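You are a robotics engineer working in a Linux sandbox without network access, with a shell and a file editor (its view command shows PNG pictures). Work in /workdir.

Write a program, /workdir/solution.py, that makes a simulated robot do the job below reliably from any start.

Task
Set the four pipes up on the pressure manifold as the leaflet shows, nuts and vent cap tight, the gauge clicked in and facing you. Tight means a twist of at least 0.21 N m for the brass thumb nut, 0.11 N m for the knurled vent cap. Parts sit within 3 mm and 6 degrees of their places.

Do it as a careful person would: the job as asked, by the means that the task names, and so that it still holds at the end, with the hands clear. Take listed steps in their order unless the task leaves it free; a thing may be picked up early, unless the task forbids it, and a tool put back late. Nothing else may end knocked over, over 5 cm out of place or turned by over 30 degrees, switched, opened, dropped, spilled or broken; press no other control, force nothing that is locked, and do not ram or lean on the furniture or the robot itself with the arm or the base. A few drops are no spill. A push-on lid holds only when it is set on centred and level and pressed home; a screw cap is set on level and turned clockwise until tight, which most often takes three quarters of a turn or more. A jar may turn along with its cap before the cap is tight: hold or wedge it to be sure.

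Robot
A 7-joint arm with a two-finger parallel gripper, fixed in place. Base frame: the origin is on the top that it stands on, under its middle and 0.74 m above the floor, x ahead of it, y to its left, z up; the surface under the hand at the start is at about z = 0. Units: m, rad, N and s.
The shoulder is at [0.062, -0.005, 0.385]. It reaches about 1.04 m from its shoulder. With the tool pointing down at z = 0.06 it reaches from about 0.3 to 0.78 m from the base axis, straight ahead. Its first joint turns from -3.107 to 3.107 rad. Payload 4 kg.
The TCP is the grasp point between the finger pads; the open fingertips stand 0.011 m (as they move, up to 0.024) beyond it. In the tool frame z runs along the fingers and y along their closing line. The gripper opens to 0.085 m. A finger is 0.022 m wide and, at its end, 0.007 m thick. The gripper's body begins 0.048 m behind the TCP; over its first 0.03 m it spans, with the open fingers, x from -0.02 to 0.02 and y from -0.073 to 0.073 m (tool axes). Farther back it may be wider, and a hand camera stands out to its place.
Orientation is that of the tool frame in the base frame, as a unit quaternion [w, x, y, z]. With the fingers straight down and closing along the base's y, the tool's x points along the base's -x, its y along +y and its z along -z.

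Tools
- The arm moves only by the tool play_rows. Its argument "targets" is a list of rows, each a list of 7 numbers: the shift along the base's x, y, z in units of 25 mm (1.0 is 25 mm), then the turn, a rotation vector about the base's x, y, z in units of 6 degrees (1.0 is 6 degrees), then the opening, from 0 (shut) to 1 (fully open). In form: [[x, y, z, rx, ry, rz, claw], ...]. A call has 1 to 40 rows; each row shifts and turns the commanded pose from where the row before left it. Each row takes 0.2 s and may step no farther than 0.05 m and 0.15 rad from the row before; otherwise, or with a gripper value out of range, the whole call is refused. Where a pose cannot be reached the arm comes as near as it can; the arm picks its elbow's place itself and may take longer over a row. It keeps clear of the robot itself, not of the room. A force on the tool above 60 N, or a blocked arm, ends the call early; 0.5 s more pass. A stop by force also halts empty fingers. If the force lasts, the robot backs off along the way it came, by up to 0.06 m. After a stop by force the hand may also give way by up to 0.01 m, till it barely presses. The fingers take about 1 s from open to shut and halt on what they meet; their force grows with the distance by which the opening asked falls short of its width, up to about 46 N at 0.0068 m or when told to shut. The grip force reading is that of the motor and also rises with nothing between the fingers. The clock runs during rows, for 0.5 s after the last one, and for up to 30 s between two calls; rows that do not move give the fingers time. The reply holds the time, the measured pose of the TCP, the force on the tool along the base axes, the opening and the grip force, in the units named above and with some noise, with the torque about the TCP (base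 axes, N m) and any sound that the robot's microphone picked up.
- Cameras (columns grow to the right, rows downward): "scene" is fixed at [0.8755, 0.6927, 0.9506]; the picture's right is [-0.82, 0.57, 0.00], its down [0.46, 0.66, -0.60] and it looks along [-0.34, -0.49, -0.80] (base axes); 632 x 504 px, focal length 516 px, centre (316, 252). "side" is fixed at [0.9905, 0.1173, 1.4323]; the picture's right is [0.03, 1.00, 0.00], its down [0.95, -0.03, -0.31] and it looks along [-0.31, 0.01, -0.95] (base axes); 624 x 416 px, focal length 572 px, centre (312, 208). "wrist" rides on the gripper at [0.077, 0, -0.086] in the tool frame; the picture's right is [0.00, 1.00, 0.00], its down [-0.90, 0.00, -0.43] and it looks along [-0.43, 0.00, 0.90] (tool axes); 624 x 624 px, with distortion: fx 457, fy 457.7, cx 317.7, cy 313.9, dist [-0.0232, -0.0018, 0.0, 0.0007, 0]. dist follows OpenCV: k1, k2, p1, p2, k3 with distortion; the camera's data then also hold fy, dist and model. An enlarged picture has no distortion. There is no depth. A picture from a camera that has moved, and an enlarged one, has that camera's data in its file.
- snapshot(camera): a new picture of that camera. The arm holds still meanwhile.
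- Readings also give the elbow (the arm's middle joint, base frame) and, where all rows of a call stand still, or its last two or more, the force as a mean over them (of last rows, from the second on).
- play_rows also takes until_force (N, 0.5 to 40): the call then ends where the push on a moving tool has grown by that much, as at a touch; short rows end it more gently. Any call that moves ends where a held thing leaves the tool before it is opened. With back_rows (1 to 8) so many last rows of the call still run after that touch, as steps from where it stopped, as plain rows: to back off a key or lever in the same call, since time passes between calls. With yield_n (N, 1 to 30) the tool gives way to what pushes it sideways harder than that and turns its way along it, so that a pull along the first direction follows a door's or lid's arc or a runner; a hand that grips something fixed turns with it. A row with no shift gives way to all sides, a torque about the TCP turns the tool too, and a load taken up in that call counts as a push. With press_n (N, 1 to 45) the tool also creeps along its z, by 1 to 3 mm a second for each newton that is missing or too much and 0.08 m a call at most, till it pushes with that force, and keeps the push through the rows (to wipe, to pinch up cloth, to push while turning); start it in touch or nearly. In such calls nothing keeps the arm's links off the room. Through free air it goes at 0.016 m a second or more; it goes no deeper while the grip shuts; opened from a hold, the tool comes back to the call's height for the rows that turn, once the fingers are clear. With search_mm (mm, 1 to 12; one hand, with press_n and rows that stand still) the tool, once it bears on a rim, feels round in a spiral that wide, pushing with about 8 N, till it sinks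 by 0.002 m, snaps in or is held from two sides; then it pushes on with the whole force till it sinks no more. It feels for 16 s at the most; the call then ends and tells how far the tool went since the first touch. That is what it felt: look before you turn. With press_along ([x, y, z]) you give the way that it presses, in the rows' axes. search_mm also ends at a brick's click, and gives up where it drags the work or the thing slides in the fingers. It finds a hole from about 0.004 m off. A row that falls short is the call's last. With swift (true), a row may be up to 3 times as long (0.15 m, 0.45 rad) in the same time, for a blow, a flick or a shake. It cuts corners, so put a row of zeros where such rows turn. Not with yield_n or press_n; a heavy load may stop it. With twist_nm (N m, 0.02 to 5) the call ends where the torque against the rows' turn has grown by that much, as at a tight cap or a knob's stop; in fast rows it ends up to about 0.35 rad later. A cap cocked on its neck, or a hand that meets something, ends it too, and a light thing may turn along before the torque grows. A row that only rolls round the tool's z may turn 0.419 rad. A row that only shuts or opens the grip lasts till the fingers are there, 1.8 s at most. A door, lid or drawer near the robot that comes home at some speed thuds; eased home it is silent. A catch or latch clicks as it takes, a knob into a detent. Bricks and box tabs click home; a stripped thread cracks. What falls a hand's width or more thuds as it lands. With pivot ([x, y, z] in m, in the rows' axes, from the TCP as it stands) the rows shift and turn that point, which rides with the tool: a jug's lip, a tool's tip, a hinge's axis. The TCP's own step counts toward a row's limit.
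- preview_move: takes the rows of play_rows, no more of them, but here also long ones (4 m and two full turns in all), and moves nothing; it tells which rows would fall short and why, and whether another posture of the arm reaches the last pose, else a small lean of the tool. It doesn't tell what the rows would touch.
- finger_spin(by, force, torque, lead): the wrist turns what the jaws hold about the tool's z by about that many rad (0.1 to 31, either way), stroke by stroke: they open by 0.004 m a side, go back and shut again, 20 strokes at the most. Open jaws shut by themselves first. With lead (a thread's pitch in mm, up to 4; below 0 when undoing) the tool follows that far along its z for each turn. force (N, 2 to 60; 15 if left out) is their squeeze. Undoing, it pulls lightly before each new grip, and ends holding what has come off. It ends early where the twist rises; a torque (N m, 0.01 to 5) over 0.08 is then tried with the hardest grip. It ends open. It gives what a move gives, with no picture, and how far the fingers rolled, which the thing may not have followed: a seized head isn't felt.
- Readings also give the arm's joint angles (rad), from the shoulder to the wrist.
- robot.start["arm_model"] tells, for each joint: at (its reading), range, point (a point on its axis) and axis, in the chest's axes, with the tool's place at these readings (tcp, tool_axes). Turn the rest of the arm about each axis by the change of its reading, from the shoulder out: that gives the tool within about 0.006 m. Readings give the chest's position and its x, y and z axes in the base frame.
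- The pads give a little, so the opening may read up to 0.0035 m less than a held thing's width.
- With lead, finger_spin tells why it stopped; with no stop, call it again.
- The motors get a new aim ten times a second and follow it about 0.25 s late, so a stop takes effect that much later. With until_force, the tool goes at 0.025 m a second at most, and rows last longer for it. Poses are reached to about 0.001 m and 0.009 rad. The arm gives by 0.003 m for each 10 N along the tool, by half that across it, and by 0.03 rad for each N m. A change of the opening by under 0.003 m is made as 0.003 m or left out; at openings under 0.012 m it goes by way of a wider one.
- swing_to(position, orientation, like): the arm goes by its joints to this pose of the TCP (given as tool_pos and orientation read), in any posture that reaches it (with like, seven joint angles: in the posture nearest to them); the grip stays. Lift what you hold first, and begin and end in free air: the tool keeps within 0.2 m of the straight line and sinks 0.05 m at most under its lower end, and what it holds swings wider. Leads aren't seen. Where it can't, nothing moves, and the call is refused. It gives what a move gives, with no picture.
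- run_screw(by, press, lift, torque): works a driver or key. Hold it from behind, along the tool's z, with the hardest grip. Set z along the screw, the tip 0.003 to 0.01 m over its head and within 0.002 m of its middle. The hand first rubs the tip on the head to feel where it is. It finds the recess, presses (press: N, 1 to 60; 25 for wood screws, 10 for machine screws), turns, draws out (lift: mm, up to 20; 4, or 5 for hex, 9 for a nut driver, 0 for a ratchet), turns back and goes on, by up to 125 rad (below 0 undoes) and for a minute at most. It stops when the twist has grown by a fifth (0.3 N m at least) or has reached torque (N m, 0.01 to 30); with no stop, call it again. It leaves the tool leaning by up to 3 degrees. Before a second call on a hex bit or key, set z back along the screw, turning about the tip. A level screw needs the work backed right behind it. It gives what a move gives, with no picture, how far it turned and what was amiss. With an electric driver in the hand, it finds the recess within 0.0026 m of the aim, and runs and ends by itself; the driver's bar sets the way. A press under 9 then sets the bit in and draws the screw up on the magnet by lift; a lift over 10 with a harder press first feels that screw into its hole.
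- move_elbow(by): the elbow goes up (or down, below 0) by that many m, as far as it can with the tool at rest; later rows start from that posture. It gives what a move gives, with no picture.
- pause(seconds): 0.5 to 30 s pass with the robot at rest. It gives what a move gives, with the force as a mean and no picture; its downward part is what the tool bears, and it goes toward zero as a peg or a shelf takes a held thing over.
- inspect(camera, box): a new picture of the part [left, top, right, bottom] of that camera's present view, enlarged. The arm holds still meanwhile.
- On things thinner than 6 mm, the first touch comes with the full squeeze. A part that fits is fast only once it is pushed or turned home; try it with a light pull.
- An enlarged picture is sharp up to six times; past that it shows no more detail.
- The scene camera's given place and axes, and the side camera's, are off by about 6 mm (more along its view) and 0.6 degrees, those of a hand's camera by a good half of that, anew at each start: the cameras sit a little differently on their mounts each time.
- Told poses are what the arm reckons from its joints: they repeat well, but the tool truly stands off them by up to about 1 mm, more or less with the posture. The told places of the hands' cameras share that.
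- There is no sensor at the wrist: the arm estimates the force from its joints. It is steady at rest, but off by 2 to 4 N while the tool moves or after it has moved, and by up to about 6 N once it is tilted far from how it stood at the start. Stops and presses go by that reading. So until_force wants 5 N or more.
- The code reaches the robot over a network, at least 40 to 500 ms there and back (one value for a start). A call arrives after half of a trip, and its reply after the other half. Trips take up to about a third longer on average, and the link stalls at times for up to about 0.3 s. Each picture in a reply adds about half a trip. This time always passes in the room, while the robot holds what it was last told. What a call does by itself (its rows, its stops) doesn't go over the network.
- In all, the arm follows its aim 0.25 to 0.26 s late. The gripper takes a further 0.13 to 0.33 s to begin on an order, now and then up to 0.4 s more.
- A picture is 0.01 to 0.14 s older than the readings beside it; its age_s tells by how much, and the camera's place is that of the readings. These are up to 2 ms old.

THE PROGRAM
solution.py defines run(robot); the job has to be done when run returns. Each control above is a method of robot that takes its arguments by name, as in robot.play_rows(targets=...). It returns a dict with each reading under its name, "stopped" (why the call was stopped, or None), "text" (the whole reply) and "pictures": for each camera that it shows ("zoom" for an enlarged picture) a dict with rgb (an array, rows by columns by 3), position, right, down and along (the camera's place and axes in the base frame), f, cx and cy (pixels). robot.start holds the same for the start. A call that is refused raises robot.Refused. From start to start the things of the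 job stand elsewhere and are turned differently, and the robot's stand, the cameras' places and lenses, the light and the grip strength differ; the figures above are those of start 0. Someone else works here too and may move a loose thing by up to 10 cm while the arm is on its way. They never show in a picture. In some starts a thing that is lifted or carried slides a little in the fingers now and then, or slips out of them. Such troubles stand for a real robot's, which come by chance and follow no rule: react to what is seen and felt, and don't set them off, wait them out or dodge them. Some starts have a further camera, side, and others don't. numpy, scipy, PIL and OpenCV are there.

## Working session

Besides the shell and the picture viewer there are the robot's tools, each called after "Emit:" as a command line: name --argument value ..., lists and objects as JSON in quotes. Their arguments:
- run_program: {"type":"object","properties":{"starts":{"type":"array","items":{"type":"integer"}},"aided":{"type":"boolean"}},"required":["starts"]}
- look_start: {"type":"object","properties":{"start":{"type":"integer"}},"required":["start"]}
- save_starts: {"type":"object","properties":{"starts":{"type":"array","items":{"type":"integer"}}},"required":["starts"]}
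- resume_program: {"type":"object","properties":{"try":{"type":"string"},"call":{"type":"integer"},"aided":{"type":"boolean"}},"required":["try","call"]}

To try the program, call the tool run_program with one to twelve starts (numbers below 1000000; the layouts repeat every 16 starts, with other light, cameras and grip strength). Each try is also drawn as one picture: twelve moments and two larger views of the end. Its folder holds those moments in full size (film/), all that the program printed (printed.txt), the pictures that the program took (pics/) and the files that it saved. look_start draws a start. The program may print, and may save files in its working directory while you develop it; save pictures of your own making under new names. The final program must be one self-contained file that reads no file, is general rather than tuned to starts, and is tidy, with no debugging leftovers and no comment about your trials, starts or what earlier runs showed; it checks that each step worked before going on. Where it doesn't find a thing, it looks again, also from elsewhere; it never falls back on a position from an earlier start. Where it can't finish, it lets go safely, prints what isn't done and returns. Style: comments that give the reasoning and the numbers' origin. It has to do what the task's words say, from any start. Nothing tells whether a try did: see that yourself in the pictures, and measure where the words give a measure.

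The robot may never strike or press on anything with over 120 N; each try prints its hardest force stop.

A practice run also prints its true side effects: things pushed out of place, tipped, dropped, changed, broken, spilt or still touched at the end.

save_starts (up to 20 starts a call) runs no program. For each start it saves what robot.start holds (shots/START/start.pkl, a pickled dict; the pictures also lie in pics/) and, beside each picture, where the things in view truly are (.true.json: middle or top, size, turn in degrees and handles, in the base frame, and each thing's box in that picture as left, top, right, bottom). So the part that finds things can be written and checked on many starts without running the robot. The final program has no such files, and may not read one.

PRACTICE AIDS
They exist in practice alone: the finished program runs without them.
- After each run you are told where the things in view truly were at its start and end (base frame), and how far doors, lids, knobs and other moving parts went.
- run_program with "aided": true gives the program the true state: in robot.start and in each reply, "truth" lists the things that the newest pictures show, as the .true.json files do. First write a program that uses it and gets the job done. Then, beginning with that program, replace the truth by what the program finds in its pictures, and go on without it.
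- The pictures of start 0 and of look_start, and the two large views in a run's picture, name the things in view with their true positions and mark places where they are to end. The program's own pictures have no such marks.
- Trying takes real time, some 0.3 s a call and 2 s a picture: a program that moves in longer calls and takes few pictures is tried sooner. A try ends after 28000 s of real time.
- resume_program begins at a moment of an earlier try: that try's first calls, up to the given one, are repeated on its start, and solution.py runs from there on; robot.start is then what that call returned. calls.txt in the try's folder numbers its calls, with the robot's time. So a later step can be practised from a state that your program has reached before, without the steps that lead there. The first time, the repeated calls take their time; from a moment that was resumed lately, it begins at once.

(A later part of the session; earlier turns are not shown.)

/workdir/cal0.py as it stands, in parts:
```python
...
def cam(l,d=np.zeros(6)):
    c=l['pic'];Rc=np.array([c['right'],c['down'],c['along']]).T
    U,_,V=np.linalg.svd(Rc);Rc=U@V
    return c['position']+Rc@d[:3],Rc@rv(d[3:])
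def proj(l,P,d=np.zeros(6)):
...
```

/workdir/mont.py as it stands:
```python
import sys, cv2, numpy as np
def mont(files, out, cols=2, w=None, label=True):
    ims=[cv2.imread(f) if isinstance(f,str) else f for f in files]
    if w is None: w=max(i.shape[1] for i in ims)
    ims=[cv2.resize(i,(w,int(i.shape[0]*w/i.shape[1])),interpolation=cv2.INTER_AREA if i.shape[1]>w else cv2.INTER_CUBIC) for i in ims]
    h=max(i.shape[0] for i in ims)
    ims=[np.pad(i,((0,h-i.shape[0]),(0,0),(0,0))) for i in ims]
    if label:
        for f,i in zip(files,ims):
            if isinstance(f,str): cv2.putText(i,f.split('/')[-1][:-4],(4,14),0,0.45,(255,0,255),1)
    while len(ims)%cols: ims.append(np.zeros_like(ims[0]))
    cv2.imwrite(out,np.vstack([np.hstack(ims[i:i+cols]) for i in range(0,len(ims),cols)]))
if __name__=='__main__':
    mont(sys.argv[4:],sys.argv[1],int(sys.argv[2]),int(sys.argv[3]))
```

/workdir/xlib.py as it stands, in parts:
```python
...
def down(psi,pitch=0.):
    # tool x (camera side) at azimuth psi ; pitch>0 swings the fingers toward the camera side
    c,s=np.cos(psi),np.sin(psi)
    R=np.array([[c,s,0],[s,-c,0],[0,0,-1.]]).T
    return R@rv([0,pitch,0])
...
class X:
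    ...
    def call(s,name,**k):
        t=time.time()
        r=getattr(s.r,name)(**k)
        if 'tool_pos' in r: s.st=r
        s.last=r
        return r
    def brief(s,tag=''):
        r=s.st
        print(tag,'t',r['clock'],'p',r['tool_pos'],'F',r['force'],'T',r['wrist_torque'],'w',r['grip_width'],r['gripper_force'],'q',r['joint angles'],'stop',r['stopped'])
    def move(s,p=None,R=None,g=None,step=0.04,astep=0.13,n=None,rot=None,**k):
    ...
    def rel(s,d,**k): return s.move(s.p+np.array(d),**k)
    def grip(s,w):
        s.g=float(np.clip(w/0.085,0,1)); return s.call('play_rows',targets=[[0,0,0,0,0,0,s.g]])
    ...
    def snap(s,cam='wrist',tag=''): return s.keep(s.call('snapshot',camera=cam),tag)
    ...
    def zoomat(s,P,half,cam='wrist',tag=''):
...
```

```bash
mkdir -p /workdir/src; cd /workdir; cat > src/10_geom.py <<'E'
# ---------------------------------------------------------------------------
# Poses (4 x 4 matrices, metres) and solids
# ---------------------------------------------------------------------------

MM = 0.001
UP = np.array([0.0, 0.0, 1.0])


def unit(v):
    v = np.asarray(v, float)
    return v / (np.linalg.norm(v, axis=-1, keepdims=True) + 1e-12)


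def turn(vector):
    return Rotation.from_rotvec(vector).as_matrix()


def turn_of(matrix):
    return Rotation.from_matrix(matrix).as_rotvec()


def pose(at=(0, 0, 0), rot=None):
    T = np.eye(4)
    T[:3, 3] = at
    if rot is not None:
        T[:3, :3] = rot
    return T


def flat_pose(x, y, z, yaw=0.0):
    return pose((x, y, z), turn(UP * yaw))


def inverse(T):
    return pose(-T[:3, :3].T @ T[:3, 3], T[:3, :3].T)


def apply(T, points):
    return np.asarray(points) @ T[:3, :3].T + T[:3, 3]


def shifted(T, by):
    return pose(T[:3, 3] + by, T[:3, :3])


def raised(T, by):
    return shifted(T, UP * by)


def heading(v):
    return np.arctan2(v[1], v[0])


def wrap(angle):
    return (angle + np.pi) % (2 * np.pi) - np.pi


def angle_between(a, b):
    return np.arccos(np.clip(unit(a) @ unit(b), -1, 1))


def tilt_of(T):
    return angle_between(T[:3, 2], UP)


def turn_onto(a, b):
    """The shortest turn that takes direction a to direction b."""
    axis = np.cross(a, b)
    if np.linalg.norm(axis) < 1e-9:
        axis = np.cross(a, (0.6, 0.8, 0.1))
    return turn(unit(axis) * angle_between(a, b))


class Lathe:
    """A turned solid. Its outline is a list of (radius, height) in mm that
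    starts at the bottom and runs outward, up and back in. `marks` are the
    corners whose circles show as creases inside the silhouette."""

    def __init__(self, outline, colour=None, marks=(), at=None):
        self.outline = np.array(outline, float) * MM
        self.colour = colour
        self.at = np.eye(4) if at is None else at
        self.back = inverse(self.at)
        self.reach = np.linalg.norm(self.outline, axis=1).max()
        rims = [(r, z, a, k in marks)
                for k, (r, z) in enumerate(self.outline) if r > 0
                for a in np.linspace(0, 2 * np.pi, int(14 + 1700 * r), endpoint=False)]
        r, z, a, marked = np.array(rims).T
        self.rim_points = np.c_[r * np.cos(a), r * np.sin(a), z]
        self.rim_ways = np.c_[-np.sin(a), np.cos(a), 0 * a]
        self.rim_marked = marked > 0
        walls = []
        for p, q in zip(self.outline, self.outline[1:]):
            if q[1] - p[1] > 2 * MM:
                n = int(np.clip((q[1] - p[1]) / (3 * MM), 1, 16))
                walls += [(*(p + (q - p) * (i + 0.5) / n), (q[0] - p[0]) / (q[1] - p[1])) for i in range(n)]
        self.walls = np.array(walls).reshape(-1, 3)

    def corners(self):
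        return apply(self.at, self.rim_points)

    def edges(self, eye):
        """Points that may lie on an edge as seen from eye, their tangents,
        and which of them are creases."""
        eye = apply(self.back, eye)
        r, z, slope = np.repeat(self.walls, 2, axis=0).T
        # A wall's limb is where its normal stands square to the line of sight.
        cosine = (r + slope * (eye[2] - z)) / (np.hypot(eye[0], eye[1]) + 1e-9)
        a = heading(eye) + np.arccos(np.clip(cosine, -1, 1)) * np.resize([1, -1], len(r))
        points = np.r_[self.rim_points, np.c_[r * np.cos(a), r * np.sin(a), z]]
        ways = np.r_[self.rim_ways, np.c_[slope * np.cos(a), slope * np.sin(a), 1 + 0 * a]]
        return apply(self.at, points), ways @ self.at[:3, :3].T, np.r_[self.rim_marked, np.zeros(len(r), bool)]

    def hit(self, eye, rays):
        """How far each unit ray runs from eye before it meets the solid."""
        eye, rays = apply(self.back, eye), rays @ self.at[:3, :3]
        depth = np.full(len(rays), np.inf)
        near = eye @ eye - (rays @ eye) ** 2 < self.reach ** 2
        if not near.any():
            return depth
        dx, dy, dz = rays[near].T[:, :, None]
        (r0, z0), (r1, z1) = self.outline[:-1].T, self.outline[1:].T
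        level = np.abs(z1 - z0) < 1e-9
        with np.errstate(all="ignore"):
            t = (z0[level] - eye[2]) / dz
            r = np.hypot(eye[0] + t * dx, eye[1] + t * dy)
            found = [np.where((t > 0) & ((r - r0[level]) * (r - r1[level]) <= 0), t, np.inf)]
            r0, z0, r1, z1 = r0[~level], z0[~level], r1[~level], z1[~level]
            slope = (r1 - r0) / (z1 - z0)
            at_eye = r0 + slope * (eye[2] - z0)
            a = dx ** 2 + dy ** 2 - (slope * dz) ** 2
            b = eye[0] * dx + eye[1] * dy - at_eye * slope * dz
            root = np.sqrt(b ** 2 - a * (eye[0] ** 2 + eye[1] ** 2 - at_eye ** 2))
            for t in ((-b - root) / a, (-b + root) / a):
                z = eye[2] + t * dz
                found.append(np.where((t > 0) & ((z - z0) * (z - z1) <= 0), t, np.inf))
        depth[near] = np.hstack(found).min(axis=1)
        return depth


class Block:
    """A box between two corners, given in mm."""

    def __init__(self, low, high, colour=None, at=None):
        self.low, self.high = np.minimum(low, high) * MM, np.maximum(low, high) * MM
        self.colour = colour
        self.at = np.eye(4) if at is None else at
        self.back = inverse(self.at)

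    def rims(self, step):
        """Points along the twelve edges, and the edges' directions."""
        points, ways = [], []
        for k in range(3):
            n = int(np.ceil((self.high[k] - self.low[k]) / step))
            spans = [(lo, hi) for lo, hi in zip(self.low, self.high)]
            spans[k] = self.low[k] + (self.high[k] - self.low[k]) * (np.arange(n) + 0.5) / n
            points.append(np.stack(np.meshgrid(*spans), -1).reshape(-1, 3))
            ways.append(np.tile(np.eye(3)[k], (4 * n, 1)))
        return apply(self.at, np.vstack(points)), np.vstack(ways) @ self.at[:3, :3].T

    def corners(self):
        return apply(self.at, np.stack(np.meshgrid(*zip(self.low, self.high)), -1).reshape(-1, 3))

    def edges(self, eye):
        points, ways = self.rims(6 * MM)
        return points, ways, np.zeros(len(points), bool)

    def hit(self, eye, rays):
        eye, rays = apply(self.back, eye), rays @ self.at[:3, :3] + 1e-12
        a, b = (self.low - eye) / rays, (self.high - eye) / rays
        enter, leave = np.minimum(a, b).max(axis=1), np.maximum(a, b).min(axis=1)
        return np.where((enter < leave) & (enter > 0), enter, np.inf)


def depths(solids, T, eye, rays):
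    """Depth along each ray (columns) to each of the solids (rows) posed at T."""
    eye, rays = apply(inverse(T), eye), rays @ T[:3, :3]
    return np.array([solid.hit(eye, rays) for solid in solids])
E
cat > src/00_head.py <<'E'
import cv2
import numpy as np
from scipy import ndimage
from scipy.optimize import least_squares
from scipy.spatial.transform import Rotation
E
cat > meas.py <<'E'
import pickle,sys
exec(open('src/00_head.py').read()); exec(open('src/10_geom.py').read())
from mont import mont
np.set_printoptions(precision=2,suppress=True,linewidth=200)
D=np.r_[np.array([1.0642,0.3963,2.7932])*1e-3,np.radians([-0.4293,0.2027,-0.2412])]
class V:
    def __init__(s,l,d=D):
        c=l['pic'];Rc=np.array([c['right'],c['down'],c['along']]).T
        U,_,W=np.linalg.svd(Rc);Rc=U@W
        s.o=c['position']+Rc@d[:3];s.R=Rc@turn(d[3:]);s.f=c['f'];s.c=np.array([c['cx'],c['cy']])-0.5
        s.rgb=c['rgb'];s.im=cv2.GaussianBlur(np.sqrt(s.rgb.astype('f4')),(0,0),1.0)
    def proj(s,P):
        X=(P-s.o)@s.R; return s.c+s.f*X[...,:2]/X[...,2:]
    def ray(s,uv): return unit(np.concatenate([(uv-s.c)/s.f,np.ones(np.shape(uv)[:-1]+(1,))],-1)@s.R.T)
    def onz(s,uv,z):
        r=s.ray(np.array(uv,float)); return s.o+r*(z-s.o[2])/r[2]
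def alledges(sol,T,v):
    e=[s.edges(apply(inverse(T),v.o)) for s in sol]
    return apply(T,np.vstack([x[0] for x in e])),np.vstack([x[1] for x in e])@T[:3,:3].T,np.concatenate([x[2] for x in e])
def vis(sol,T,v):
    P,W,M=alledges(sol,T,v); uv=v.proj(P); t=unit(v.proj(P+W*1e-4)-uv); n=t[:,::-1]*[1,-1]
    d=np.linalg.norm(P-v.o,axis=1); px=(0.08e-3*v.f/d)[:,None]
    a=depths(sol,T,v.o,v.ray(uv+n*px)).min(0); b=depths(sol,T,v.o,v.ray(uv-n*px)).min(0)
    ok=(np.maximum(a,b)>d-0.5e-3)&((np.isinf(a)!=np.isinf(b))|M)&(uv>5).all(1)&(uv<618).all(1)
    return np.nonzero(ok)[0],uv[ok],n[ok],d[ok]
def fit(make,x0,views,fixed=(),sig=(2,1.2,0.7,0.4,0.25,0.2),name='',prior=0.3):
    keys=list(x0); free=[k for k in keys if k not in fixed]; x=dict(x0)
    for sg in sig:
        sol,T=make(**x); obs=[]
        for v in views:
            i,uv,n,d=vis(sol,T,v); k=v.f/d*1e-3
            s=np.linspace(-3,3,61)[None]*sg*k[:,None]
            def smp(o):
                q=(uv[:,None]+n[:,None]*(s+o)[...,None]).astype('f4'); return cv2.remap(v.im,q[...,0],q[...,1],cv2.INTER_CUBIC,borderMode=cv2.BORDER_REPLICATE)
            g=np.linalg.norm(smp(1)-smp(-1),axis=-1); pk=np.zeros_like(g,bool); pk[:,1:-1]=(g[:,1:-1]>=g[:,2:])&(g[:,1:-1]>=g[:,:-2])
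            sc=pk*g/(g+0.6)*np.exp(-0.5*np.linspace(-3,3,61)**2/1.5); j=sc.argmax(1); r=np.arange(len(j)); w=sc[r,j]*(g[r,j]>0.15)
            obs.append((v,i,uv+n*s[r,j][:,None],n,w/k))
        def res(y):
            sol,T=make(**{**x,**dict(zip(free,y))})
            return np.concatenate([((v.proj(alledges(sol,T,v)[0][i])-u)*n).sum(1)*w for v,i,u,n,w in obs]+[prior*0.1*(y-np.array([x0[k] for k in free]))])
        r=least_squares(res,[x[k] for k in free],loss='cauchy',f_scale=sg*0.3,max_nfev=8); x.update(zip(free,r.x))
    print(name,{k:round(float(v),2) for k,v in x.items()},'med',np.median(np.abs(r.fun)).round(3))
    sol,T=make(**x); out=[]
    for v in views:
        im=(255*(v.rgb[:,:,::-1]/255.)**0.7).astype('u1').copy()
        for u in vis(sol,T,v)[1]: cv2.circle(im,tuple(int(a*8) for a in u),14,(255,0,255),-1,cv2.LINE_AA,3)
        out.append(im)
    return x,out
# keep sample counts fixed while a size is varied
_L=Lathe
def Lathe(outline,colour=None,marks=(),at=None):
    s=_L([(0,0),(1,0),(1,3)],colour,(),at); s.outline=np.array(outline,float)*MM; s.reach=np.linalg.norm(s.outline,axis=1).max()
    r,z,a,m=np.array([(r,z,a,k in marks) for k,(r,z) in enumerate(s.outline) if r!=0 for a in np.linspace(0,2*np.pi,48,endpoint=False)]).T
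    s.rim_points=np.c_[r*np.cos(a),r*np.sin(a),z]; s.rim_ways=np.c_[-np.sin(a),np.cos(a),0*a]; s.rim_marked=m>0
    s.walls=np.array([(*(p+(q-p)*(i+.5)/5),(q[0]-p[0])/(q[1]-p[1]) if abs(q[1]-p[1])>1e-7 else 1e3) for p,q in zip(s.outline,s.outline[1:]) for i in range(5)])
    s.walls[np.abs(s.walls[:,2])>50]=[1e-5,s.outline[:,1].mean(),0]
    return s
def at(x,y,z=0,yaw=0): return flat_pose(x*MM,y*MM,z*MM,np.radians(yaw))
E
cat > meas1.py <<'E'
from meas import *
L=pickle.load(open('runs/005_start0/log.pkl','rb')); W={i:V(l) for i,l in enumerate(L) if l['cam']=='zoom'}
O=[]
def port(x,y,r,rt,z1,z2,rd,z0): return [Lathe([(0,z0),(r,z0),(r,z1),(rt,z2),(rd,z2),(0,z2)],marks=(3,4))],at(x,y)
O+=fit(port,dict(x=483,y=214.3,r=12.3,rt=10.3,z1=34,z2=40,rd=3,z0=20),[W[27],W[34]],name='port')[1]
p=W[23].onz([100*2.08,115*2.08],0.038)*1e3
def sock(x,y,r,z2,ri,rc,z0): return [Lathe([(0,z0),(r,z0),(r,z2-.4),(r-.4,z2),(rc,z2),(ri,z2-(rc-ri)),(ri,z0+1),(0,z0+1)],marks=(3,4,5))],at(x,y)
O+=fit(sock,dict(x=p[0],y=p[1],r=10.5,z2=38,ri=5.5,rc=6.8,z0=20),[W[23],W[30]],name='sock')[1]
p=W[28].onz([114*2.08,116*2.08],0.042)*1e3
def vent(x,y,r,rt,z1,z2,z0): return [Lathe([(0,z0),(r,z0),(r,z1),(rt,z2),(0,z2)],marks=(2,3))],at(x,y)
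O+=fit(vent,dict(x=p[0],y=p[1],r=4,rt=3,z1=40,z2=42,z0=28),[W[28],W[15]],name='vent')[1]
def stop(x,y,z,R,z1,z2,c,rp,z3,z4,rt,rq): return [Lathe([(0,0),(rq-2,0),(rq,3),(rq,z1),(R,z1),(R,z2-c),(R-c,z2),(rp,z2),(rp,z3),(rt,z4),(0,z4)],marks=(5,6,9))],at(x,y,z)
O+=fit(stop,dict(x=535,y=-60.5,z=8,R=18,z1=14,z2=27,c=1,rp=4,z3=35,z4=39,rt=2,rq=12.3),[W[25],W[32]],fixed=('z',),name='stop')[1]
O+=fit(stop,dict(x=616,y=117.5,z=0,R=18,z1=14,z2=27,c=1,rp=4,z3=35,z4=39,rt=2,rq=12.3),[W[24],W[31]],fixed=('z',),name='stop')[1]
def nut(x,y,R,z1,z2,c,ri): return [Lathe([(ri,0),(9,0),(9,z1),(R,z1),(R,z2-c),(R-c,z2),(ri,z2),(ri,0.01)],marks=(5,6))],at(x,y)
O+=fit(nut,dict(x=534,y=411.5,R=14.8,z1=5,z2=16,c=.7,ri=4.3),[W[11],W[18]],name='nut')[1]
p=W[19].onz([188*1.642,195*1.642],0.026)*1e3
def cap(x,y,R,z1,z2,rt): return [Lathe([(0,0),(R,0),(R,z1),(rt,z2),(0,z2)],marks=(2,3))],at(x,y,8)
O+=fit(cap,dict(x=p[0],y=p[1],R=13,z1=16,z2=18,rt=11),[W[12],W[19]],name='cap')[1]
def gas(x,y,z,R,ri,h,c): return [Lathe([(ri,0),(R,0),(R,h-c),(R-c,h),(ri+c,h),(ri,h-c),(ri,0.01)],marks=(3,4))],at(x,y,z)
O+=fit(gas,dict(x=535,y=14.5,z=20,R=18.5,ri=12.8,h=4,c=.5),[W[26],W[33]],name='gasket')[1]
mont(O,'dbg/a.png',4,380)
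E
time python3 meas1.py
```

```text
port {'x': 482.56, 'y': 214.3, 'r': 12.54, 'rt': 10.57, 'z1': 35.06, 'z2': 40.89, 'rd': 2.97, 'z0': 20.74} med 0.046
sock {'x': 540.87, 'y': 134.47, 'r': 10.61, 'z2': 38.66, 'ri': 5.33, 'rc': 6.57, 'z0': 21.1} med 0.058
vent {'x': 540.05, 'y': 342.83, 'r': 3.98, 'rt': 2.96, 'z1': 40.52, 'z2': 42.15, 'z0': 31.8} med 0.015
stop {'x': 536.3, 'y': -60.08, 'z': 8.0, 'R': 16.99, 'z1': 8.05, 'z2': 25.2, 'c': -0.0, 'rp': 3.88, 'z3': 34.92, 'z4': 38.18, 'rt': 2.02, 'rq': 13.53} med 0.02
stop {'x': 616.33, 'y': 119.02, 'z': 0.0, 'R': 17.0, 'z1': 9.5, 'z2': 25.55, 'c': -0.01, 'rp': 4.0, 'z3': 35.0, 'z4': 38.33, 'rt': 2.01, 'rq': 13.38} med 0.049
nut {'x': 534.63, 'y': 412.0, 'R': 14.21, 'z1': 4.6, 'z2': 15.05, 'c': 0.04, 'ri': 4.45} med 0.07
cap {'x': 539.69, 'y': 599.2, 'R': 13.73, 'z1': 16.33, 'z2': 19.48, 'rt': 10.99} med 0.041
gasket {'x': 535.71, 'y': 14.91, 'z': 21.2, 'R': 18.47, 'ri': 13.08, 'h': 1.45, 'c': -0.05} med 0.033
real	0m3.576s
user	0m3.082s
sys	0m0.485s
```

View /workdir/dbg/a.png

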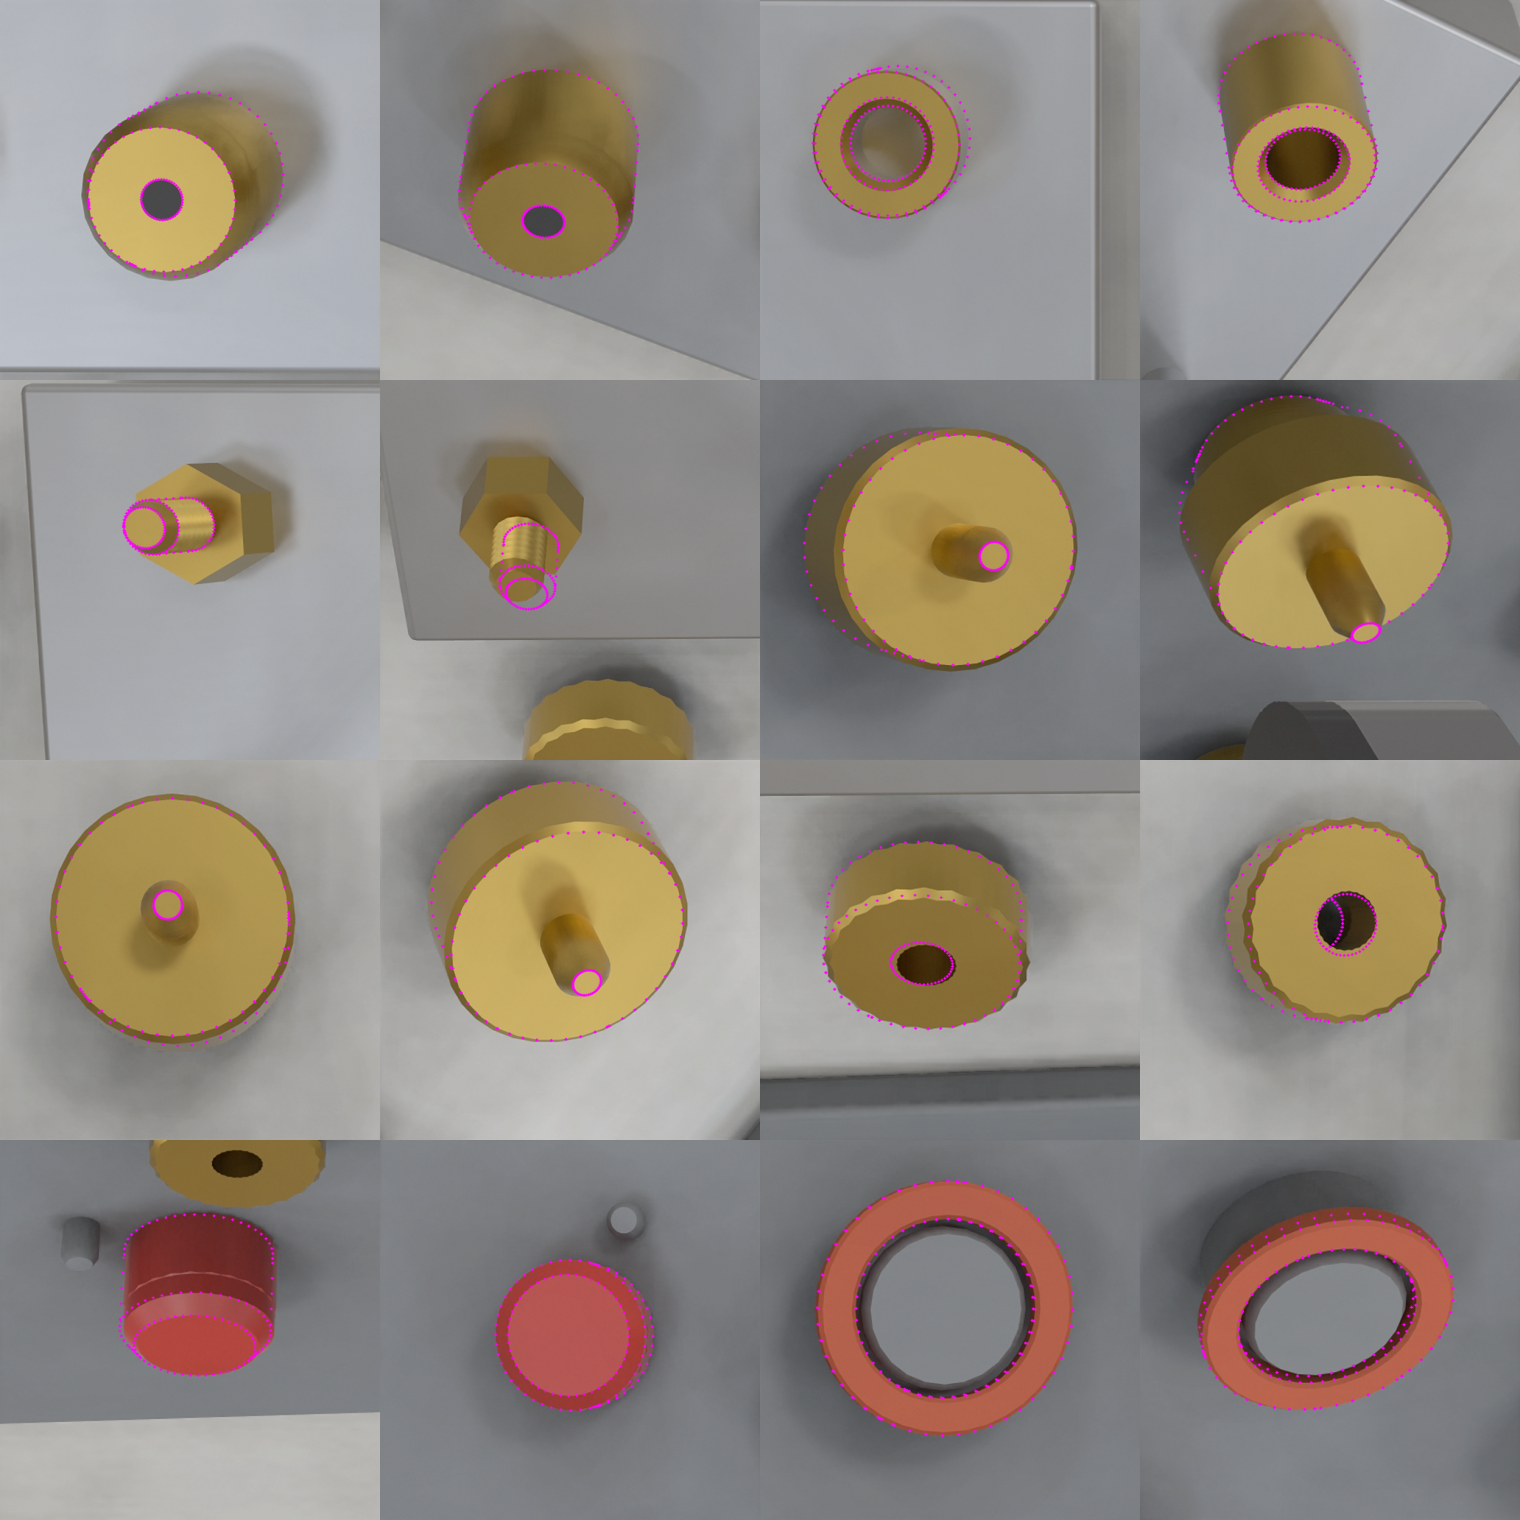

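```bash
cd /workdir; python3 - <<'E'
s=open('meas.py').read()
s=s.replace("s.im=cv2.GaussianBlur(np.sqrt(s.rgb.astype('f4')),(0,0),1.0)","s.im=cv2.GaussianBlur(np.sqrt(s.rgb.astype('f4')),(0,0),1.0); a=cv2.GaussianBlur(s.rgb.astype('f4'),(0,0),1.0)+8; s.ch=25*a/a.sum(-1,keepdims=True)")
s=s.replace("return np.nonzero(ok)[0],uv[ok],n[ok],d[ok]","return np.nonzero(ok)[0],uv[ok],n[ok],d[ok],(np.isinf(a)!=np.isinf(b))[ok]")
s=s.replace("i,uv,n,d=vis(sol,T,v)","i,uv,n,d,sil=vis(sol,T,v)")
s=s.replace("return cv2.remap(v.im,q[...,0],q[...,1],cv2.INTER_CUBIC,borderMode=cv2.BORDER_REPLICATE)","return np.where(sil[:,None,None]&chroma,*[cv2.remap(m,q[...,0],q[...,1],cv2.INTER_CUBIC,borderMode=cv2.BORDER_REPLICATE) for m in(v.ch,v.im)])")
s=s.replace("prior=0.3)","prior=0.3,chroma=True)")
open('meas.py','w').write(s)
E
python3 meas1.py
cat > meas2.py <<'E'
from meas import *
L=pickle.load(open('runs/005_start0/log.pkl','rb')); W={i:V(l) for i,l in enumerate(L)}
O=[]
k=1.642
c=W[20].onz([148*k,180*k],0.029)*1e3; t=W[20].onz([274*k,254*k],0.019)*1e3; print(c,t)
def gauge(x,y,z,yaw,tx,ty,R,h,c,Ls,rs,Lh,off):
    case=Lathe([(0,-h/2),(R,-h/2),(R,h/2-c),(R-c,h/2),(0,h/2)],marks=(3,))
    stem=Lathe([(0,Lh),(rs,Lh),(rs,Ls-1.5),(rs-1.2,Ls),(0,Ls)],at=pose((0,0,off*MM),turn([0,np.pi/2,0])))
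    hx=Lathe([(0,20),(7.2,20),(7.2,Lh),(0,Lh)],at=pose((0,0,off*MM),turn([0,np.pi/2,0])))
    return [case,stem,hx],at(x,y,z,yaw)@pose(rot=turn(np.radians([tx,ty,0])))
x,o=fit(gauge,dict(x=c[0],y=c[1],z=19,yaw=np.degrees(heading(t-c)),tx=0,ty=0,R=24,h=20,c=1.5,Ls=48,rs=5,Lh=35,off=0),[W[20],W[13]],name='gauge',chroma=False);O+=o
c=W[20].onz([238*k,114*k],0.028)*1e3
def hold(x,y,R,z2,ri): return [Lathe([(ri,8),(R,8),(R,z2),(ri,z2),(ri,8.01)],marks=(2,3))],at(x,y)
O+=fit(hold,dict(x=c[0],y=c[1],R=10,z2=28,ri=5.6),[W[20],W[13]],name='holder',chroma=False)[1]
c=W[21].onz([200*k,184*k],0.030)*1e3
def yh(x,y,z,rc,ri,d): return [Lathe([(ri,z-10),(ri+.01,z-10),(rc+.01,z-d),(rc,z),(ri,z-d),(ri,z-9.99)],marks=(3,4))],at(x,y)
O+=fit(yh,dict(x=c[0],y=c[1],z=30,rc=5.8,ri=4.8,d=1),[W[21],W[14]],name='yokehole',chroma=False,sig=(.7,.5,.3,.2))[1]
def pipe(x,y,R,ri,h): return [Lathe([(ri,0),(R,0),(R,h),(ri,h),(ri,.01)],marks=(2,3))],at(x,y,8)
O+=fit(pipe,dict(x=410,y=-96,R=16,ri=13.3,h=90),[W[35]],name='pipe',fixed=('h',))[1]
mont(O,'dbg/a.png',4,380)
for nm,i,pts,z in (('yokeholes',17,[(226,86),(227,117),(228,152),(229,186),(230,220),(231,248)],0.03),('tray2',17,[(110,76),(250,71),(253,258),(123,263)],0.008),('pegs',17,[(161,101),(164,145),(165,189),(167,238)],0.018)):
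    print(nm,np.array([W[i].onz(np.array(p)*k,z)*1e3 for p in pts]))
E
python3 meas2.py
```

```text
port {'x': 482.53, 'y': 214.32, 'r': 12.47, 'rt': 10.59, 'z1': 35.79, 'z2': 40.89, 'rd': 2.97, 'z0': 20.63} med 0.052
sock {'x': 540.89, 'y': 134.43, 'r': 10.59, 'z2': 38.61, 'ri': 5.34, 'rc': 6.56, 'z0': 21.08} med 0.048
vent {'x': 540.06, 'y': 342.75, 'r': 3.95, 'rt': 2.97, 'z1': 40.59, 'z2': 42.27, 'z0': 31.8} med 0.011
stop {'x': 536.31, 'y': -60.06, 'z': 8.0, 'R': 17.97, 'z1': 11.2, 'z2': 25.22, 'c': 0.98, 'rp': 4.01, 'z3': 35.01, 'z4': 38.23, 'rt': 2.02, 'rq': 13.54} med 0.023
stop {'x': 616.29, 'y': 119.03, 'z': 0.0, 'R': 17.92, 'z1': 11.2, 'z2': 25.29, 'c': 0.95, 'rp': 4.0, 'z3': 35.0, 'z4': 38.41, 'rt': 2.02, 'rq': 13.52} med 0.039
nut {'x': 535.21, 'y': 411.81, 'R': 14.65, 'z1': 4.37, 'z2': 15.21, 'c': 0.81, 'ri': 4.26} med 0.045
cap {'x': 539.68, 'y': 599.2, 'R': 13.71, 'z1': 16.34, 'z2': 19.45, 'rt': 10.99} med 0.043
gasket {'x': 535.71, 'y': 14.92, 'z': 19.97, 'R': 18.5, 'ri': 12.98, 'h': 2.73, 'c': 0.01} med 0.033
[401.96 611.    29.  ] [374.44 572.41  19.  ]
gauge {'x': 400.96, 'y': 611.51, 'z': 16.96, 'yaw': -125.08, 'tx': 0.08, 'ty': -0.31, 'R': 24.0, 'h': 19.98, 'c': 2.0, 'Ls': 48.16, 'rs': 4.97, 'Lh': 34.13, 'off': -0.4} med 0.033
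holder {'x': 422.96, 'y': 583.02, 'R': 10.34, 'z2': 27.97, 'ri': 5.68} med 0.02
yokehole {'x': 408.57, 'y': 487.21, 'z': 29.18, 'rc': 5.95, 'ri': 4.86, 'd': 1.46} med 0.031
pipe {'x': 410.97, 'y': -96.4, 'R': 15.13, 'ri': 14.65, 'h': 90.0} med 0.054
yokeholes [[643.85 501.12  30.  ]
 [601.26 498.62  30.  ]
 [551.92 495.92  30.  ]
 [502.66 493.17  30.  ]
 [452.04 490.35  30.  ]
 [409.29 487.71  30.  ]]
tray2 [[661.2  669.71   8.  ]
 [671.39 463.53   8.  ]
 [386.14 448.85   8.  ]
 [376.2  655.11   8.  ]]
pegs [[624.5  593.73  18.  ]
 [561.35 589.34  18.  ]
 [495.95 587.8   18.  ]
 [420.36 584.66  18.  ]]
```

View /workdir/dbg/a.png

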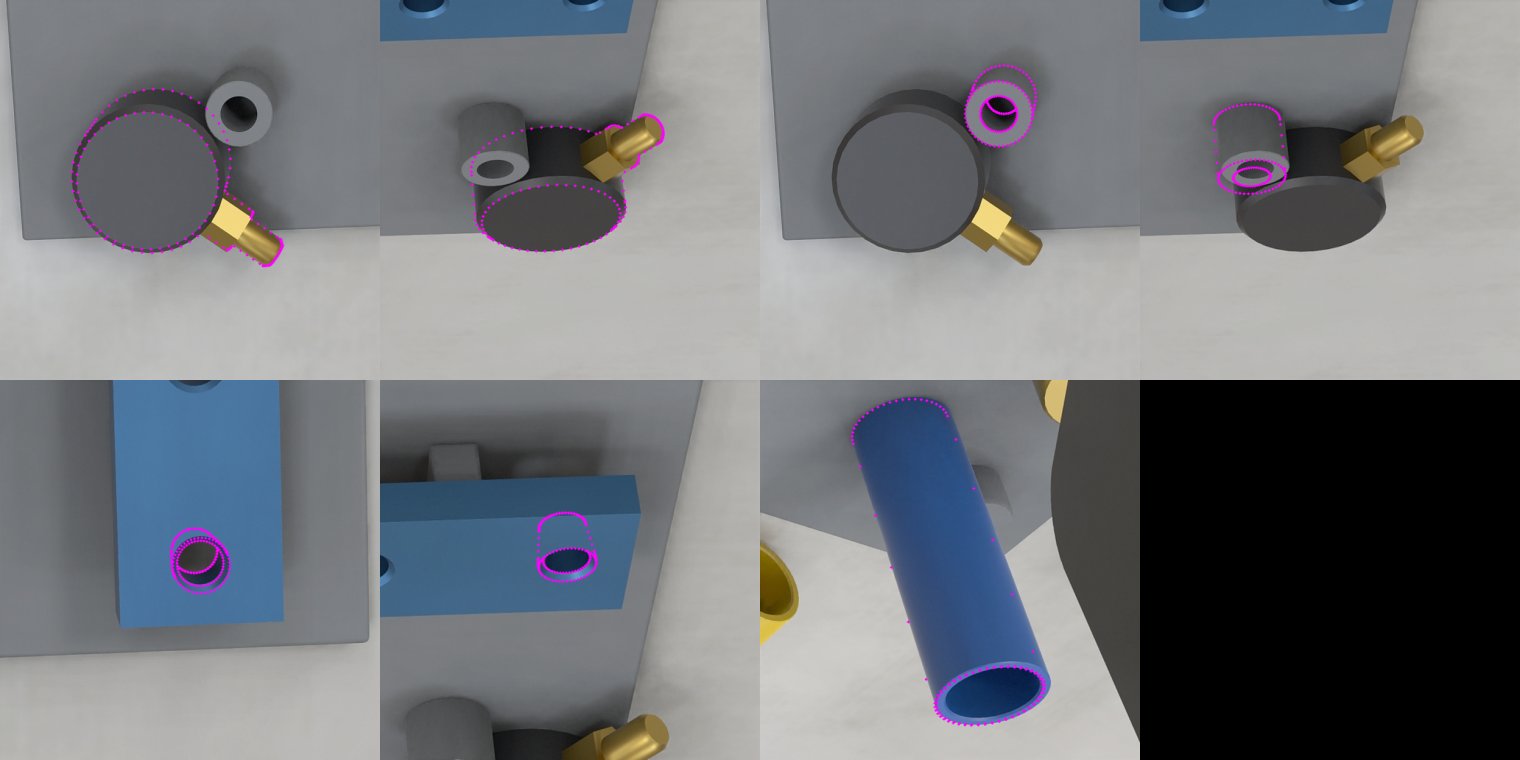

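```bash
cd /workdir; cat > solution.py <<'E'
import sys; sys.path.insert(0,'/workdir')
from xlib import *
def run(robot):
    x=X(robot); t0=time.time()
    x.move([0.5,-0.07,0.38]); x.move(rot=[0,0,np.pi])
    R=down(np.radians(94)); c=np.array([0.401,0.6115,0])
    x.move(c+[0,0,0.3],R); x.brief('a')
    for i in range(3):
        r=x.call('inspect',camera='wrist',box=[0,0,624,624]); z=r['pictures']['zoom']; print(z['position'],z['along'],z['f'],z['cx'],z['cy'],z['age_s'])
    for i in range(4):
        x.call('pause',seconds=0.5); print(x.st['tool_pos'],x.st['orientation'],x.st['force'])
    r=x.call('inspect',camera='wrist',box=[0,0,624,624]); z=r['pictures']['zoom']; print(z['position'],z['along'])
    for i in range(4):
        x.call('play_rows',targets=[[0,0,0,0,0,0,1]]); print(x.st['tool_pos'],x.st['orientation'],x.st['force'])
    for i in range(4):
        x.call('play_rows',targets=[[0.0002/0.025,0,0,0,0,0,1]]); print(x.st['tool_pos'],x.st['orientation'],x.st['force'])
    x.move(c+[0,0,0.08],R,g=0.062/0.085); x.brief('b')
    x.move(c+[0,0,0.032],R,until_force=8); x.brief('c'); x.snap()
    x.grip(0.038); x.brief('grip'); print(x.last['text'])
    x.rel([0,0,0.25]); x.brief('lift'); x.snap()
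    x.move([0.55,0.5,0.4],down(np.radians(40))); x.move(R=down(np.radians(30),1.6)); x.brief()
    x.zoomat(x.p,0.07,'scene');x.zoomat(x.p,0.07,'side')
    x.move(R=down(np.radians(30),2.0)); x.brief()
    x.zoomat(x.p,0.07,'scene')
E
```

```text
(no output)
```

Emit:
run_program --starts '[0]' --aided true

```text
start 0: the program ran to its end; ended at 45 s after 31 calls; force stops 0; side effects: hm gauge is still touched; picture: runs/006_start0/film.png
truly, at the start (base frame, m): pressure manifold middle [0.507, 0.24, 0.077], turned 90.0 degrees; flat gasket middle [0.605, 0.015, 0.022], turned 90.0 degrees; blue test pipe middle [0.41, -0.096, 0.053], turned 16.0 degrees; brass stopper middle [0.648, -0.236, 0.02], turned 160.0 degrees; flat gasket middle [0.535, 0.015, 0.022], turned 90.0 degrees; green test pipe middle [0.429, -0.226, 0.045], turned 55.0 degrees; brass stopper middle [0.535, -0.06, 0.028], turned 90.0 degrees; flat gasket middle [0.465, 0.015, 0.022], turned 90.0 degrees; black test pipe middle [0.514, -0.256, 0.045], turned 76.0 degrees; brass stopper middle [0.473, -0.11, 0.028], turned 39.0 degrees; flat gasket middle [0.395, 0.015, 0.022], turned 90.0 degrees; yellow test pipe middle [0.289, -0.096, 0.015], turned 92.0 degrees; brass stopper middle [0.616, 0.118, 0.02], turned -135.0 degrees; clamp yoke middle [0.526, 0.494, 0.025], turned -178.0 degrees; brass thumb nut middle [0.534, 0.412, 0.008], turned -18.0 degrees; brass thumb nut middle [0.53, 0.545, 0.016], turned -176.0 degrees
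truly, at the end (base frame, m): pressure manifold middle [0.507, 0.24, 0.077], turned 90.0 degrees; flat gasket middle [0.605, 0.015, 0.022], turned 90.0 degrees; blue test pipe middle [0.41, -0.096, 0.053], turned 16.0 degrees; brass stopper middle [0.648, -0.236, 0.02], turned 160.0 degrees; flat gasket middle [0.535, 0.015, 0.022], turned 90.0 degrees; green test pipe middle [0.429, -0.226, 0.045], turned 55.0 degrees; brass stopper middle [0.535, -0.06, 0.028], turned 90.0 degrees; flat gasket middle [0.465, 0.015, 0.022], turned 90.0 degrees; black test pipe middle [0.514, -0.256, 0.045], turned 76.0 degrees; brass stopper middle [0.473, -0.11, 0.028], turned 39.0 degrees; flat gasket middle [0.395, 0.015, 0.022], turned 90.0 degrees; yellow test pipe middle [0.289, -0.096, 0.015], turned 92.0 degrees; brass stopper middle [0.616, 0.118, 0.02], turned -135.0 degrees; clamp yoke middle [0.526, 0.494, 0.025], turned -178.0 degrees; brass thumb nut middle [0.534, 0.412, 0.008], turned -18.0 degrees; brass thumb nut middle [0.53, 0.545, 0.016], turned -176.0 degrees
.688  0.3864] [ 0.0283 -0.4291 -0.9028] 445.7 318.4 313.9 0.085
[0.3948 0.6882 0.3861] [ 0.0282 -0.4292 -0.9027] 445.7 318.4 313.9 0.102
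[0.3949 0.6881 0.3862] [ 0.0283 -0.4292 -0.9027] 445.7 318.4 313.9 0.109
[0.4006, 0.6112, 0.3003] [-0.001, 0.683, 0.731, -0.001] [0.6, -0.1, 0.0]
[0.4006, 0.6112, 0.3004] [-0.001, 0.683, 0.731, 0.0] [0.7, -0.2, 0.0]
[0.4006, 0.6112, 0.3004] [-0.001, 0.683, 0.731, 0.0] [0.7, -0.2, 0.0]
[0.4006, 0.6112, 0.3004] [-0.001, 0.683, 0.731, 0.0] [0.7, -0.1, 0.0]
[0.3951 0.688  0.3864] [ 0.028  -0.4294 -0.9027]
[0.4006, 0.6112, 0.3004] [-0.001, 0.683, 0.731, -0.001] [0.7, -0.2, 0.0]
[0.4006, 0.6112, 0.3004] [-0.001, 0.683, 0.731, 0.0] [0.7, -0.2, 0.0]
[0.4006, 0.6112, 0.3004] [-0.001, 0.683, 0.731, 0.0] [0.7, -0.2, 0.1]
[0.4006, 0.6112, 0.3004] [-0.001, 0.683, 0.731, -0.001] [0.8, -0.2, 0.0]
[0.4006, 0.6112, 0.3004] [-0.001, 0.683, 0.731, 0.0] [0.7, -0.2, 0.0]
[0.4006, 0.6112, 0.3004] [-0.001, 0.683, 0.731, 0.0] [0.7, -0.2, 0.0]
[0.4006, 0.6112, 0.3004] [-0.001, 0.683, 0.731, 0.0] [0.7, -0.2, 0.0]
[0.4006, 0.6112, 0.3004] [-0.001, 0.683, 0.731, -0.001] [0.7, -0.2, 0.0]
b t 26.0 p [0.4032, 0.6136, 0.0819] F [0.3, 0.6, 0.9] T [0.12, 0.08, -0.07] w 0.0623 0.2 q [1.018, 1.312, -0.162, 0.6, 0.164, 1.236, 0.524] stop None
c t 28.6 p [0.4006, 0.6104, 0.0306] F [1.2, -1.1, 0.5] T [0.19, 0.08, 0.01] w 0.0623 0.0 q [1.023, 1.379, -0.155, 0.614, 0.171, 1.157, 0.522] stop None
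grip t 30.2 p [0.4007, 0.6103, 0.031] F [1.5, -0.9, 0.5] T [0.23, 0.04, 0.0] w 0.0477 37.8 q [1.021, 1.377, -0.155, 0.616, 0.171, 1.157, 0.522] stop None
clock: 30.2
tool_pos: [0.4007, 0.6103, 0.031]
orientation: [0.002, 0.681, 0.733, 0.0]
force: [1.5, -0.9, 0.5]
mean force: [1.3, -1.18, 0.78]
wrist_torque: [0.23, 0.04, 0.0]
grip_width: 0.0477
gripper_force: 37.8
joint angles: [1.021, 1.377, -0.155, 0.616, 0.171, 1.157, 0.522]
elbow: [0.2799, 0.3489, 0.4659]
joints allow a turn about the tool's z of: [3.84, -2.618]
chest position: [-0.0001, 0.0001, 0.3846]
chest axes: [[1.0, 0.0, 0.0], [0.0, 1.0, 0.0], [0.0, 0.0, 1.0]]
lift t 32.9 p [0.4012, 0.6108, 0.2795] F [0.6, -0.2, 0.6] T [0.06, 0.09, 0.01] w 0.0477 38.2 q [1.044, 1.185, -0.161, 0.25, 0.155, 1.712, 0.56] stop None
 t 43.2 p [0.4603, 0.5632, 0.3303] F [-0.9, 0.2, 0.1] T [0.11, 0.25, -0.22] w 0.0477 37.4 q [0.822, 1.115, -0.66, 1.89, 2.641, 1.719, -2.529] stop None
 t 45.2 p [0.4601, 0.5627, 0.3298] F [-0.5, 0.4, -0.3] T [0.06, 0.27, -0.19] w 0.0477 37.3 q [0.993, 1.311, -0.326, 1.71, 2.768, 2.023, -2.763] stop None
```

```bash
cd /workdir; cat > show.py <<'E'
import pickle,cv2,sys,glob
from mont import mont
d=sorted(glob.glob('runs/*'))[-1] if sys.argv[1]=='-' else glob.glob(f'runs/{sys.argv[1]}*')[0]
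L=pickle.load(open(d+'/log.pkl','rb'))
idx=[int(a) for a in sys.argv[4:]] or range(len(L))
def im(i):
    a=L[i]['pic']['rgb'][:,:,::-1].copy(); cv2.putText(a,f"{i} {L[i]['tag']}",(5,25),0,0.9,(255,0,255),2); return a
mont([im(i) for i in idx],'dbg/a.png',int(sys.argv[2]),int(sys.argv[3])); print(d,len(L))
E
python3 show.py - 3 450; head -20 runs/006*/printed.txt
```

```text
runs/006_start0 5
a t 11.3 p [0.4013, 0.6113, 0.3014] F [1.3, -0.3, 1.0] T [0.06, 0.16, -0.06] w 0.0851 0.1 q [1.058, 1.25, -0.164, 0.028, 0.162, 1.862, 0.576] stop None
[0.3951 0.688  0.3864] [ 0.0283 -0.4291 -0.9028] 445.7 318.4 313.9 0.085
[0.3948 0.6882 0.3861] [ 0.0282 -0.4292 -0.9027] 445.7 318.4 313.9 0.102
[0.3949 0.6881 0.3862] [ 0.0283 -0.4292 -0.9027] 445.7 318.4 313.9 0.109
[0.4006, 0.6112, 0.3003] [-0.001, 0.683, 0.731, -0.001] [0.6, -0.1, 0.0]
[0.4006, 0.6112, 0.3004] [-0.001, 0.683, 0.731, 0.0] [0.7, -0.2, 0.0]
[0.4006, 0.6112, 0.3004] [-0.001, 0.683, 0.731, 0.0] [0.7, -0.2, 0.0]
[0.4006, 0.6112, 0.3004] [-0.001, 0.683, 0.731, 0.0] [0.7, -0.1, 0.0]
[0.3951 0.688  0.3864] [ 0.028  -0.4294 -0.9027]
[0.4006, 0.6112, 0.3004] [-0.001, 0.683, 0.731, -0.001] [0.7, -0.2, 0.0]
[0.4006, 0.6112, 0.3004] [-0.001, 0.683, 0.731, 0.0] [0.7, -0.2, 0.0]
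[0.4006, 0.6112, 0.3004] [-0.001, 0.683, 0.731, 0.0] [0.7, -0.2, 0.1]
[0.4006, 0.6112, 0.3004] [-0.001, 0.683, 0.731, -0.001] [0.8, -0.2, 0.0]
[0.4006, 0.6112, 0.3004] [-0.001, 0.683, 0.731, 0.0] [0.7, -0.2, 0.0]
[0.4006, 0.6112, 0.3004] [-0.001, 0.683, 0.731, 0.0] [0.7, -0.2, 0.0]
[0.4006, 0.6112, 0.3004] [-0.001, 0.683, 0.731, 0.0] [0.7, -0.2, 0.0]
[0.4006, 0.6112, 0.3004] [-0.001, 0.683, 0.731, -0.001] [0.7, -0.2, 0.0]
b t 26.0 p [0.4032, 0.6136, 0.0819] F [0.3, 0.6, 0.9] T [0.12, 0.08, -0.07] w 0.0623 0.2 q [1.018, 1.312, -0.162, 0.6, 0.164, 1.236, 0.524] stop None
c t 28.6 p [0.4006, 0.6104, 0.0306] F [1.2, -1.1, 0.5] T [0.19, 0.08, 0.01] w 0.0623 0.0 q [1.023, 1.379, -0.155, 0.614, 0.171, 1.157, 0.522] stop None
grip t 30.2 p [0.4007, 0.6103, 0.031] F [1.5, -0.9, 0.5] T [0.23, 0.04, 0.0] w 0.0477 37.8 q [1.021, 1.377, -0.155, 0.616, 0.171, 1.157, 0.522] stop None
```

View /workdir/dbg/a.png

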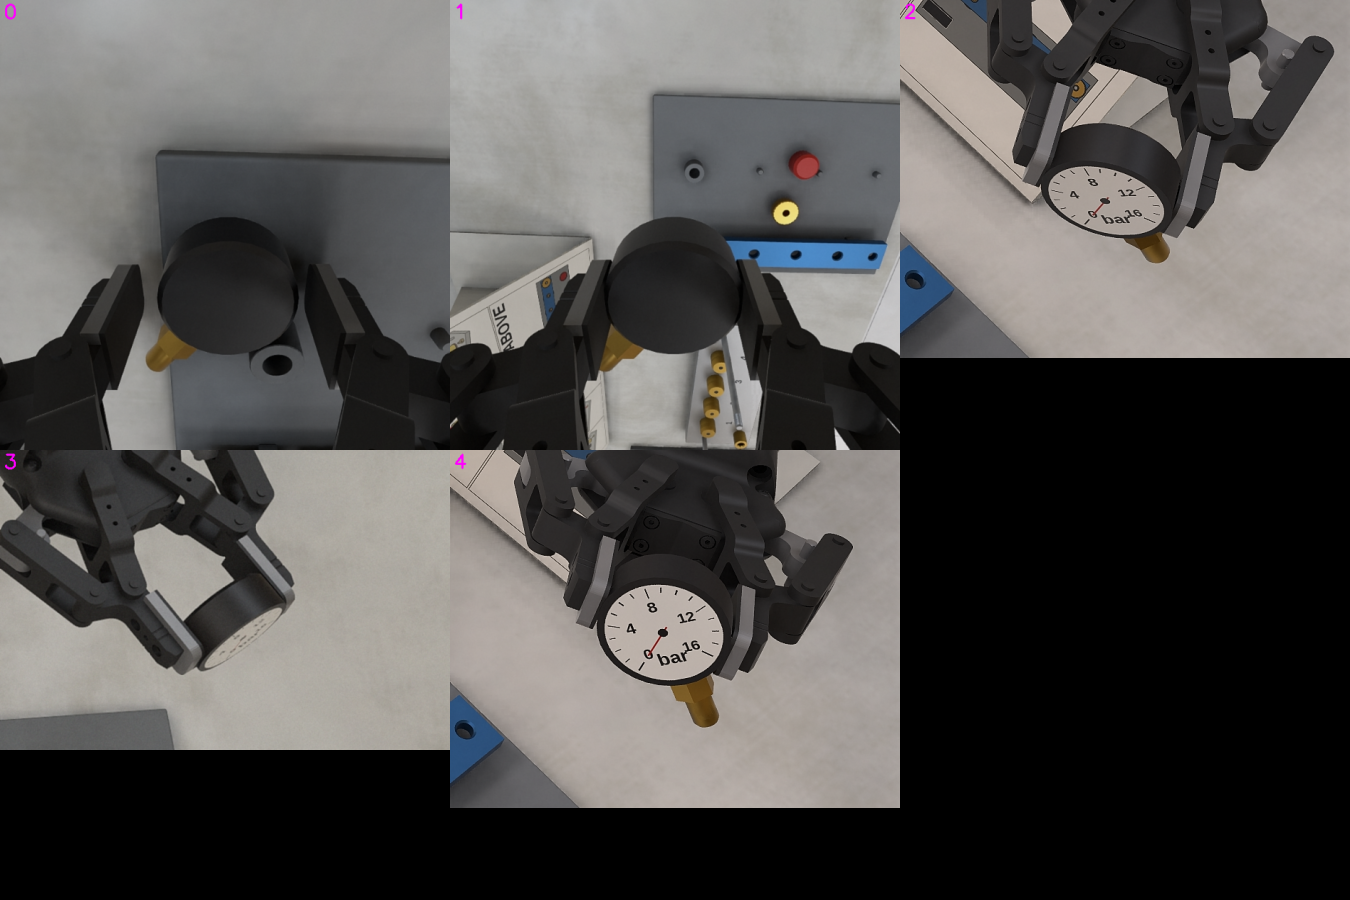

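```bash
cd /workdir
python3 - <<'E'
import pickle,cv2,numpy as np
L=pickle.load(open('runs/005_start0/log.pkl','rb'))
a=[cv2.rotate(L[i]['pic']['rgb'][:,:,::-1],cv2.ROTATE_180) for i in (36,37,38)]
g=lambda i:(255*(cv2.resize(i,(500,500),interpolation=cv2.INTER_CUBIC)/255.)**0.55).astype('u1')
cv2.imwrite('dbg/a.png',np.hstack([g(a[0][385:505,70:190]),g(a[1][320:460,70:210]),g(a[2][45:155,420:530])]))
E
```

```text
(no output)
```

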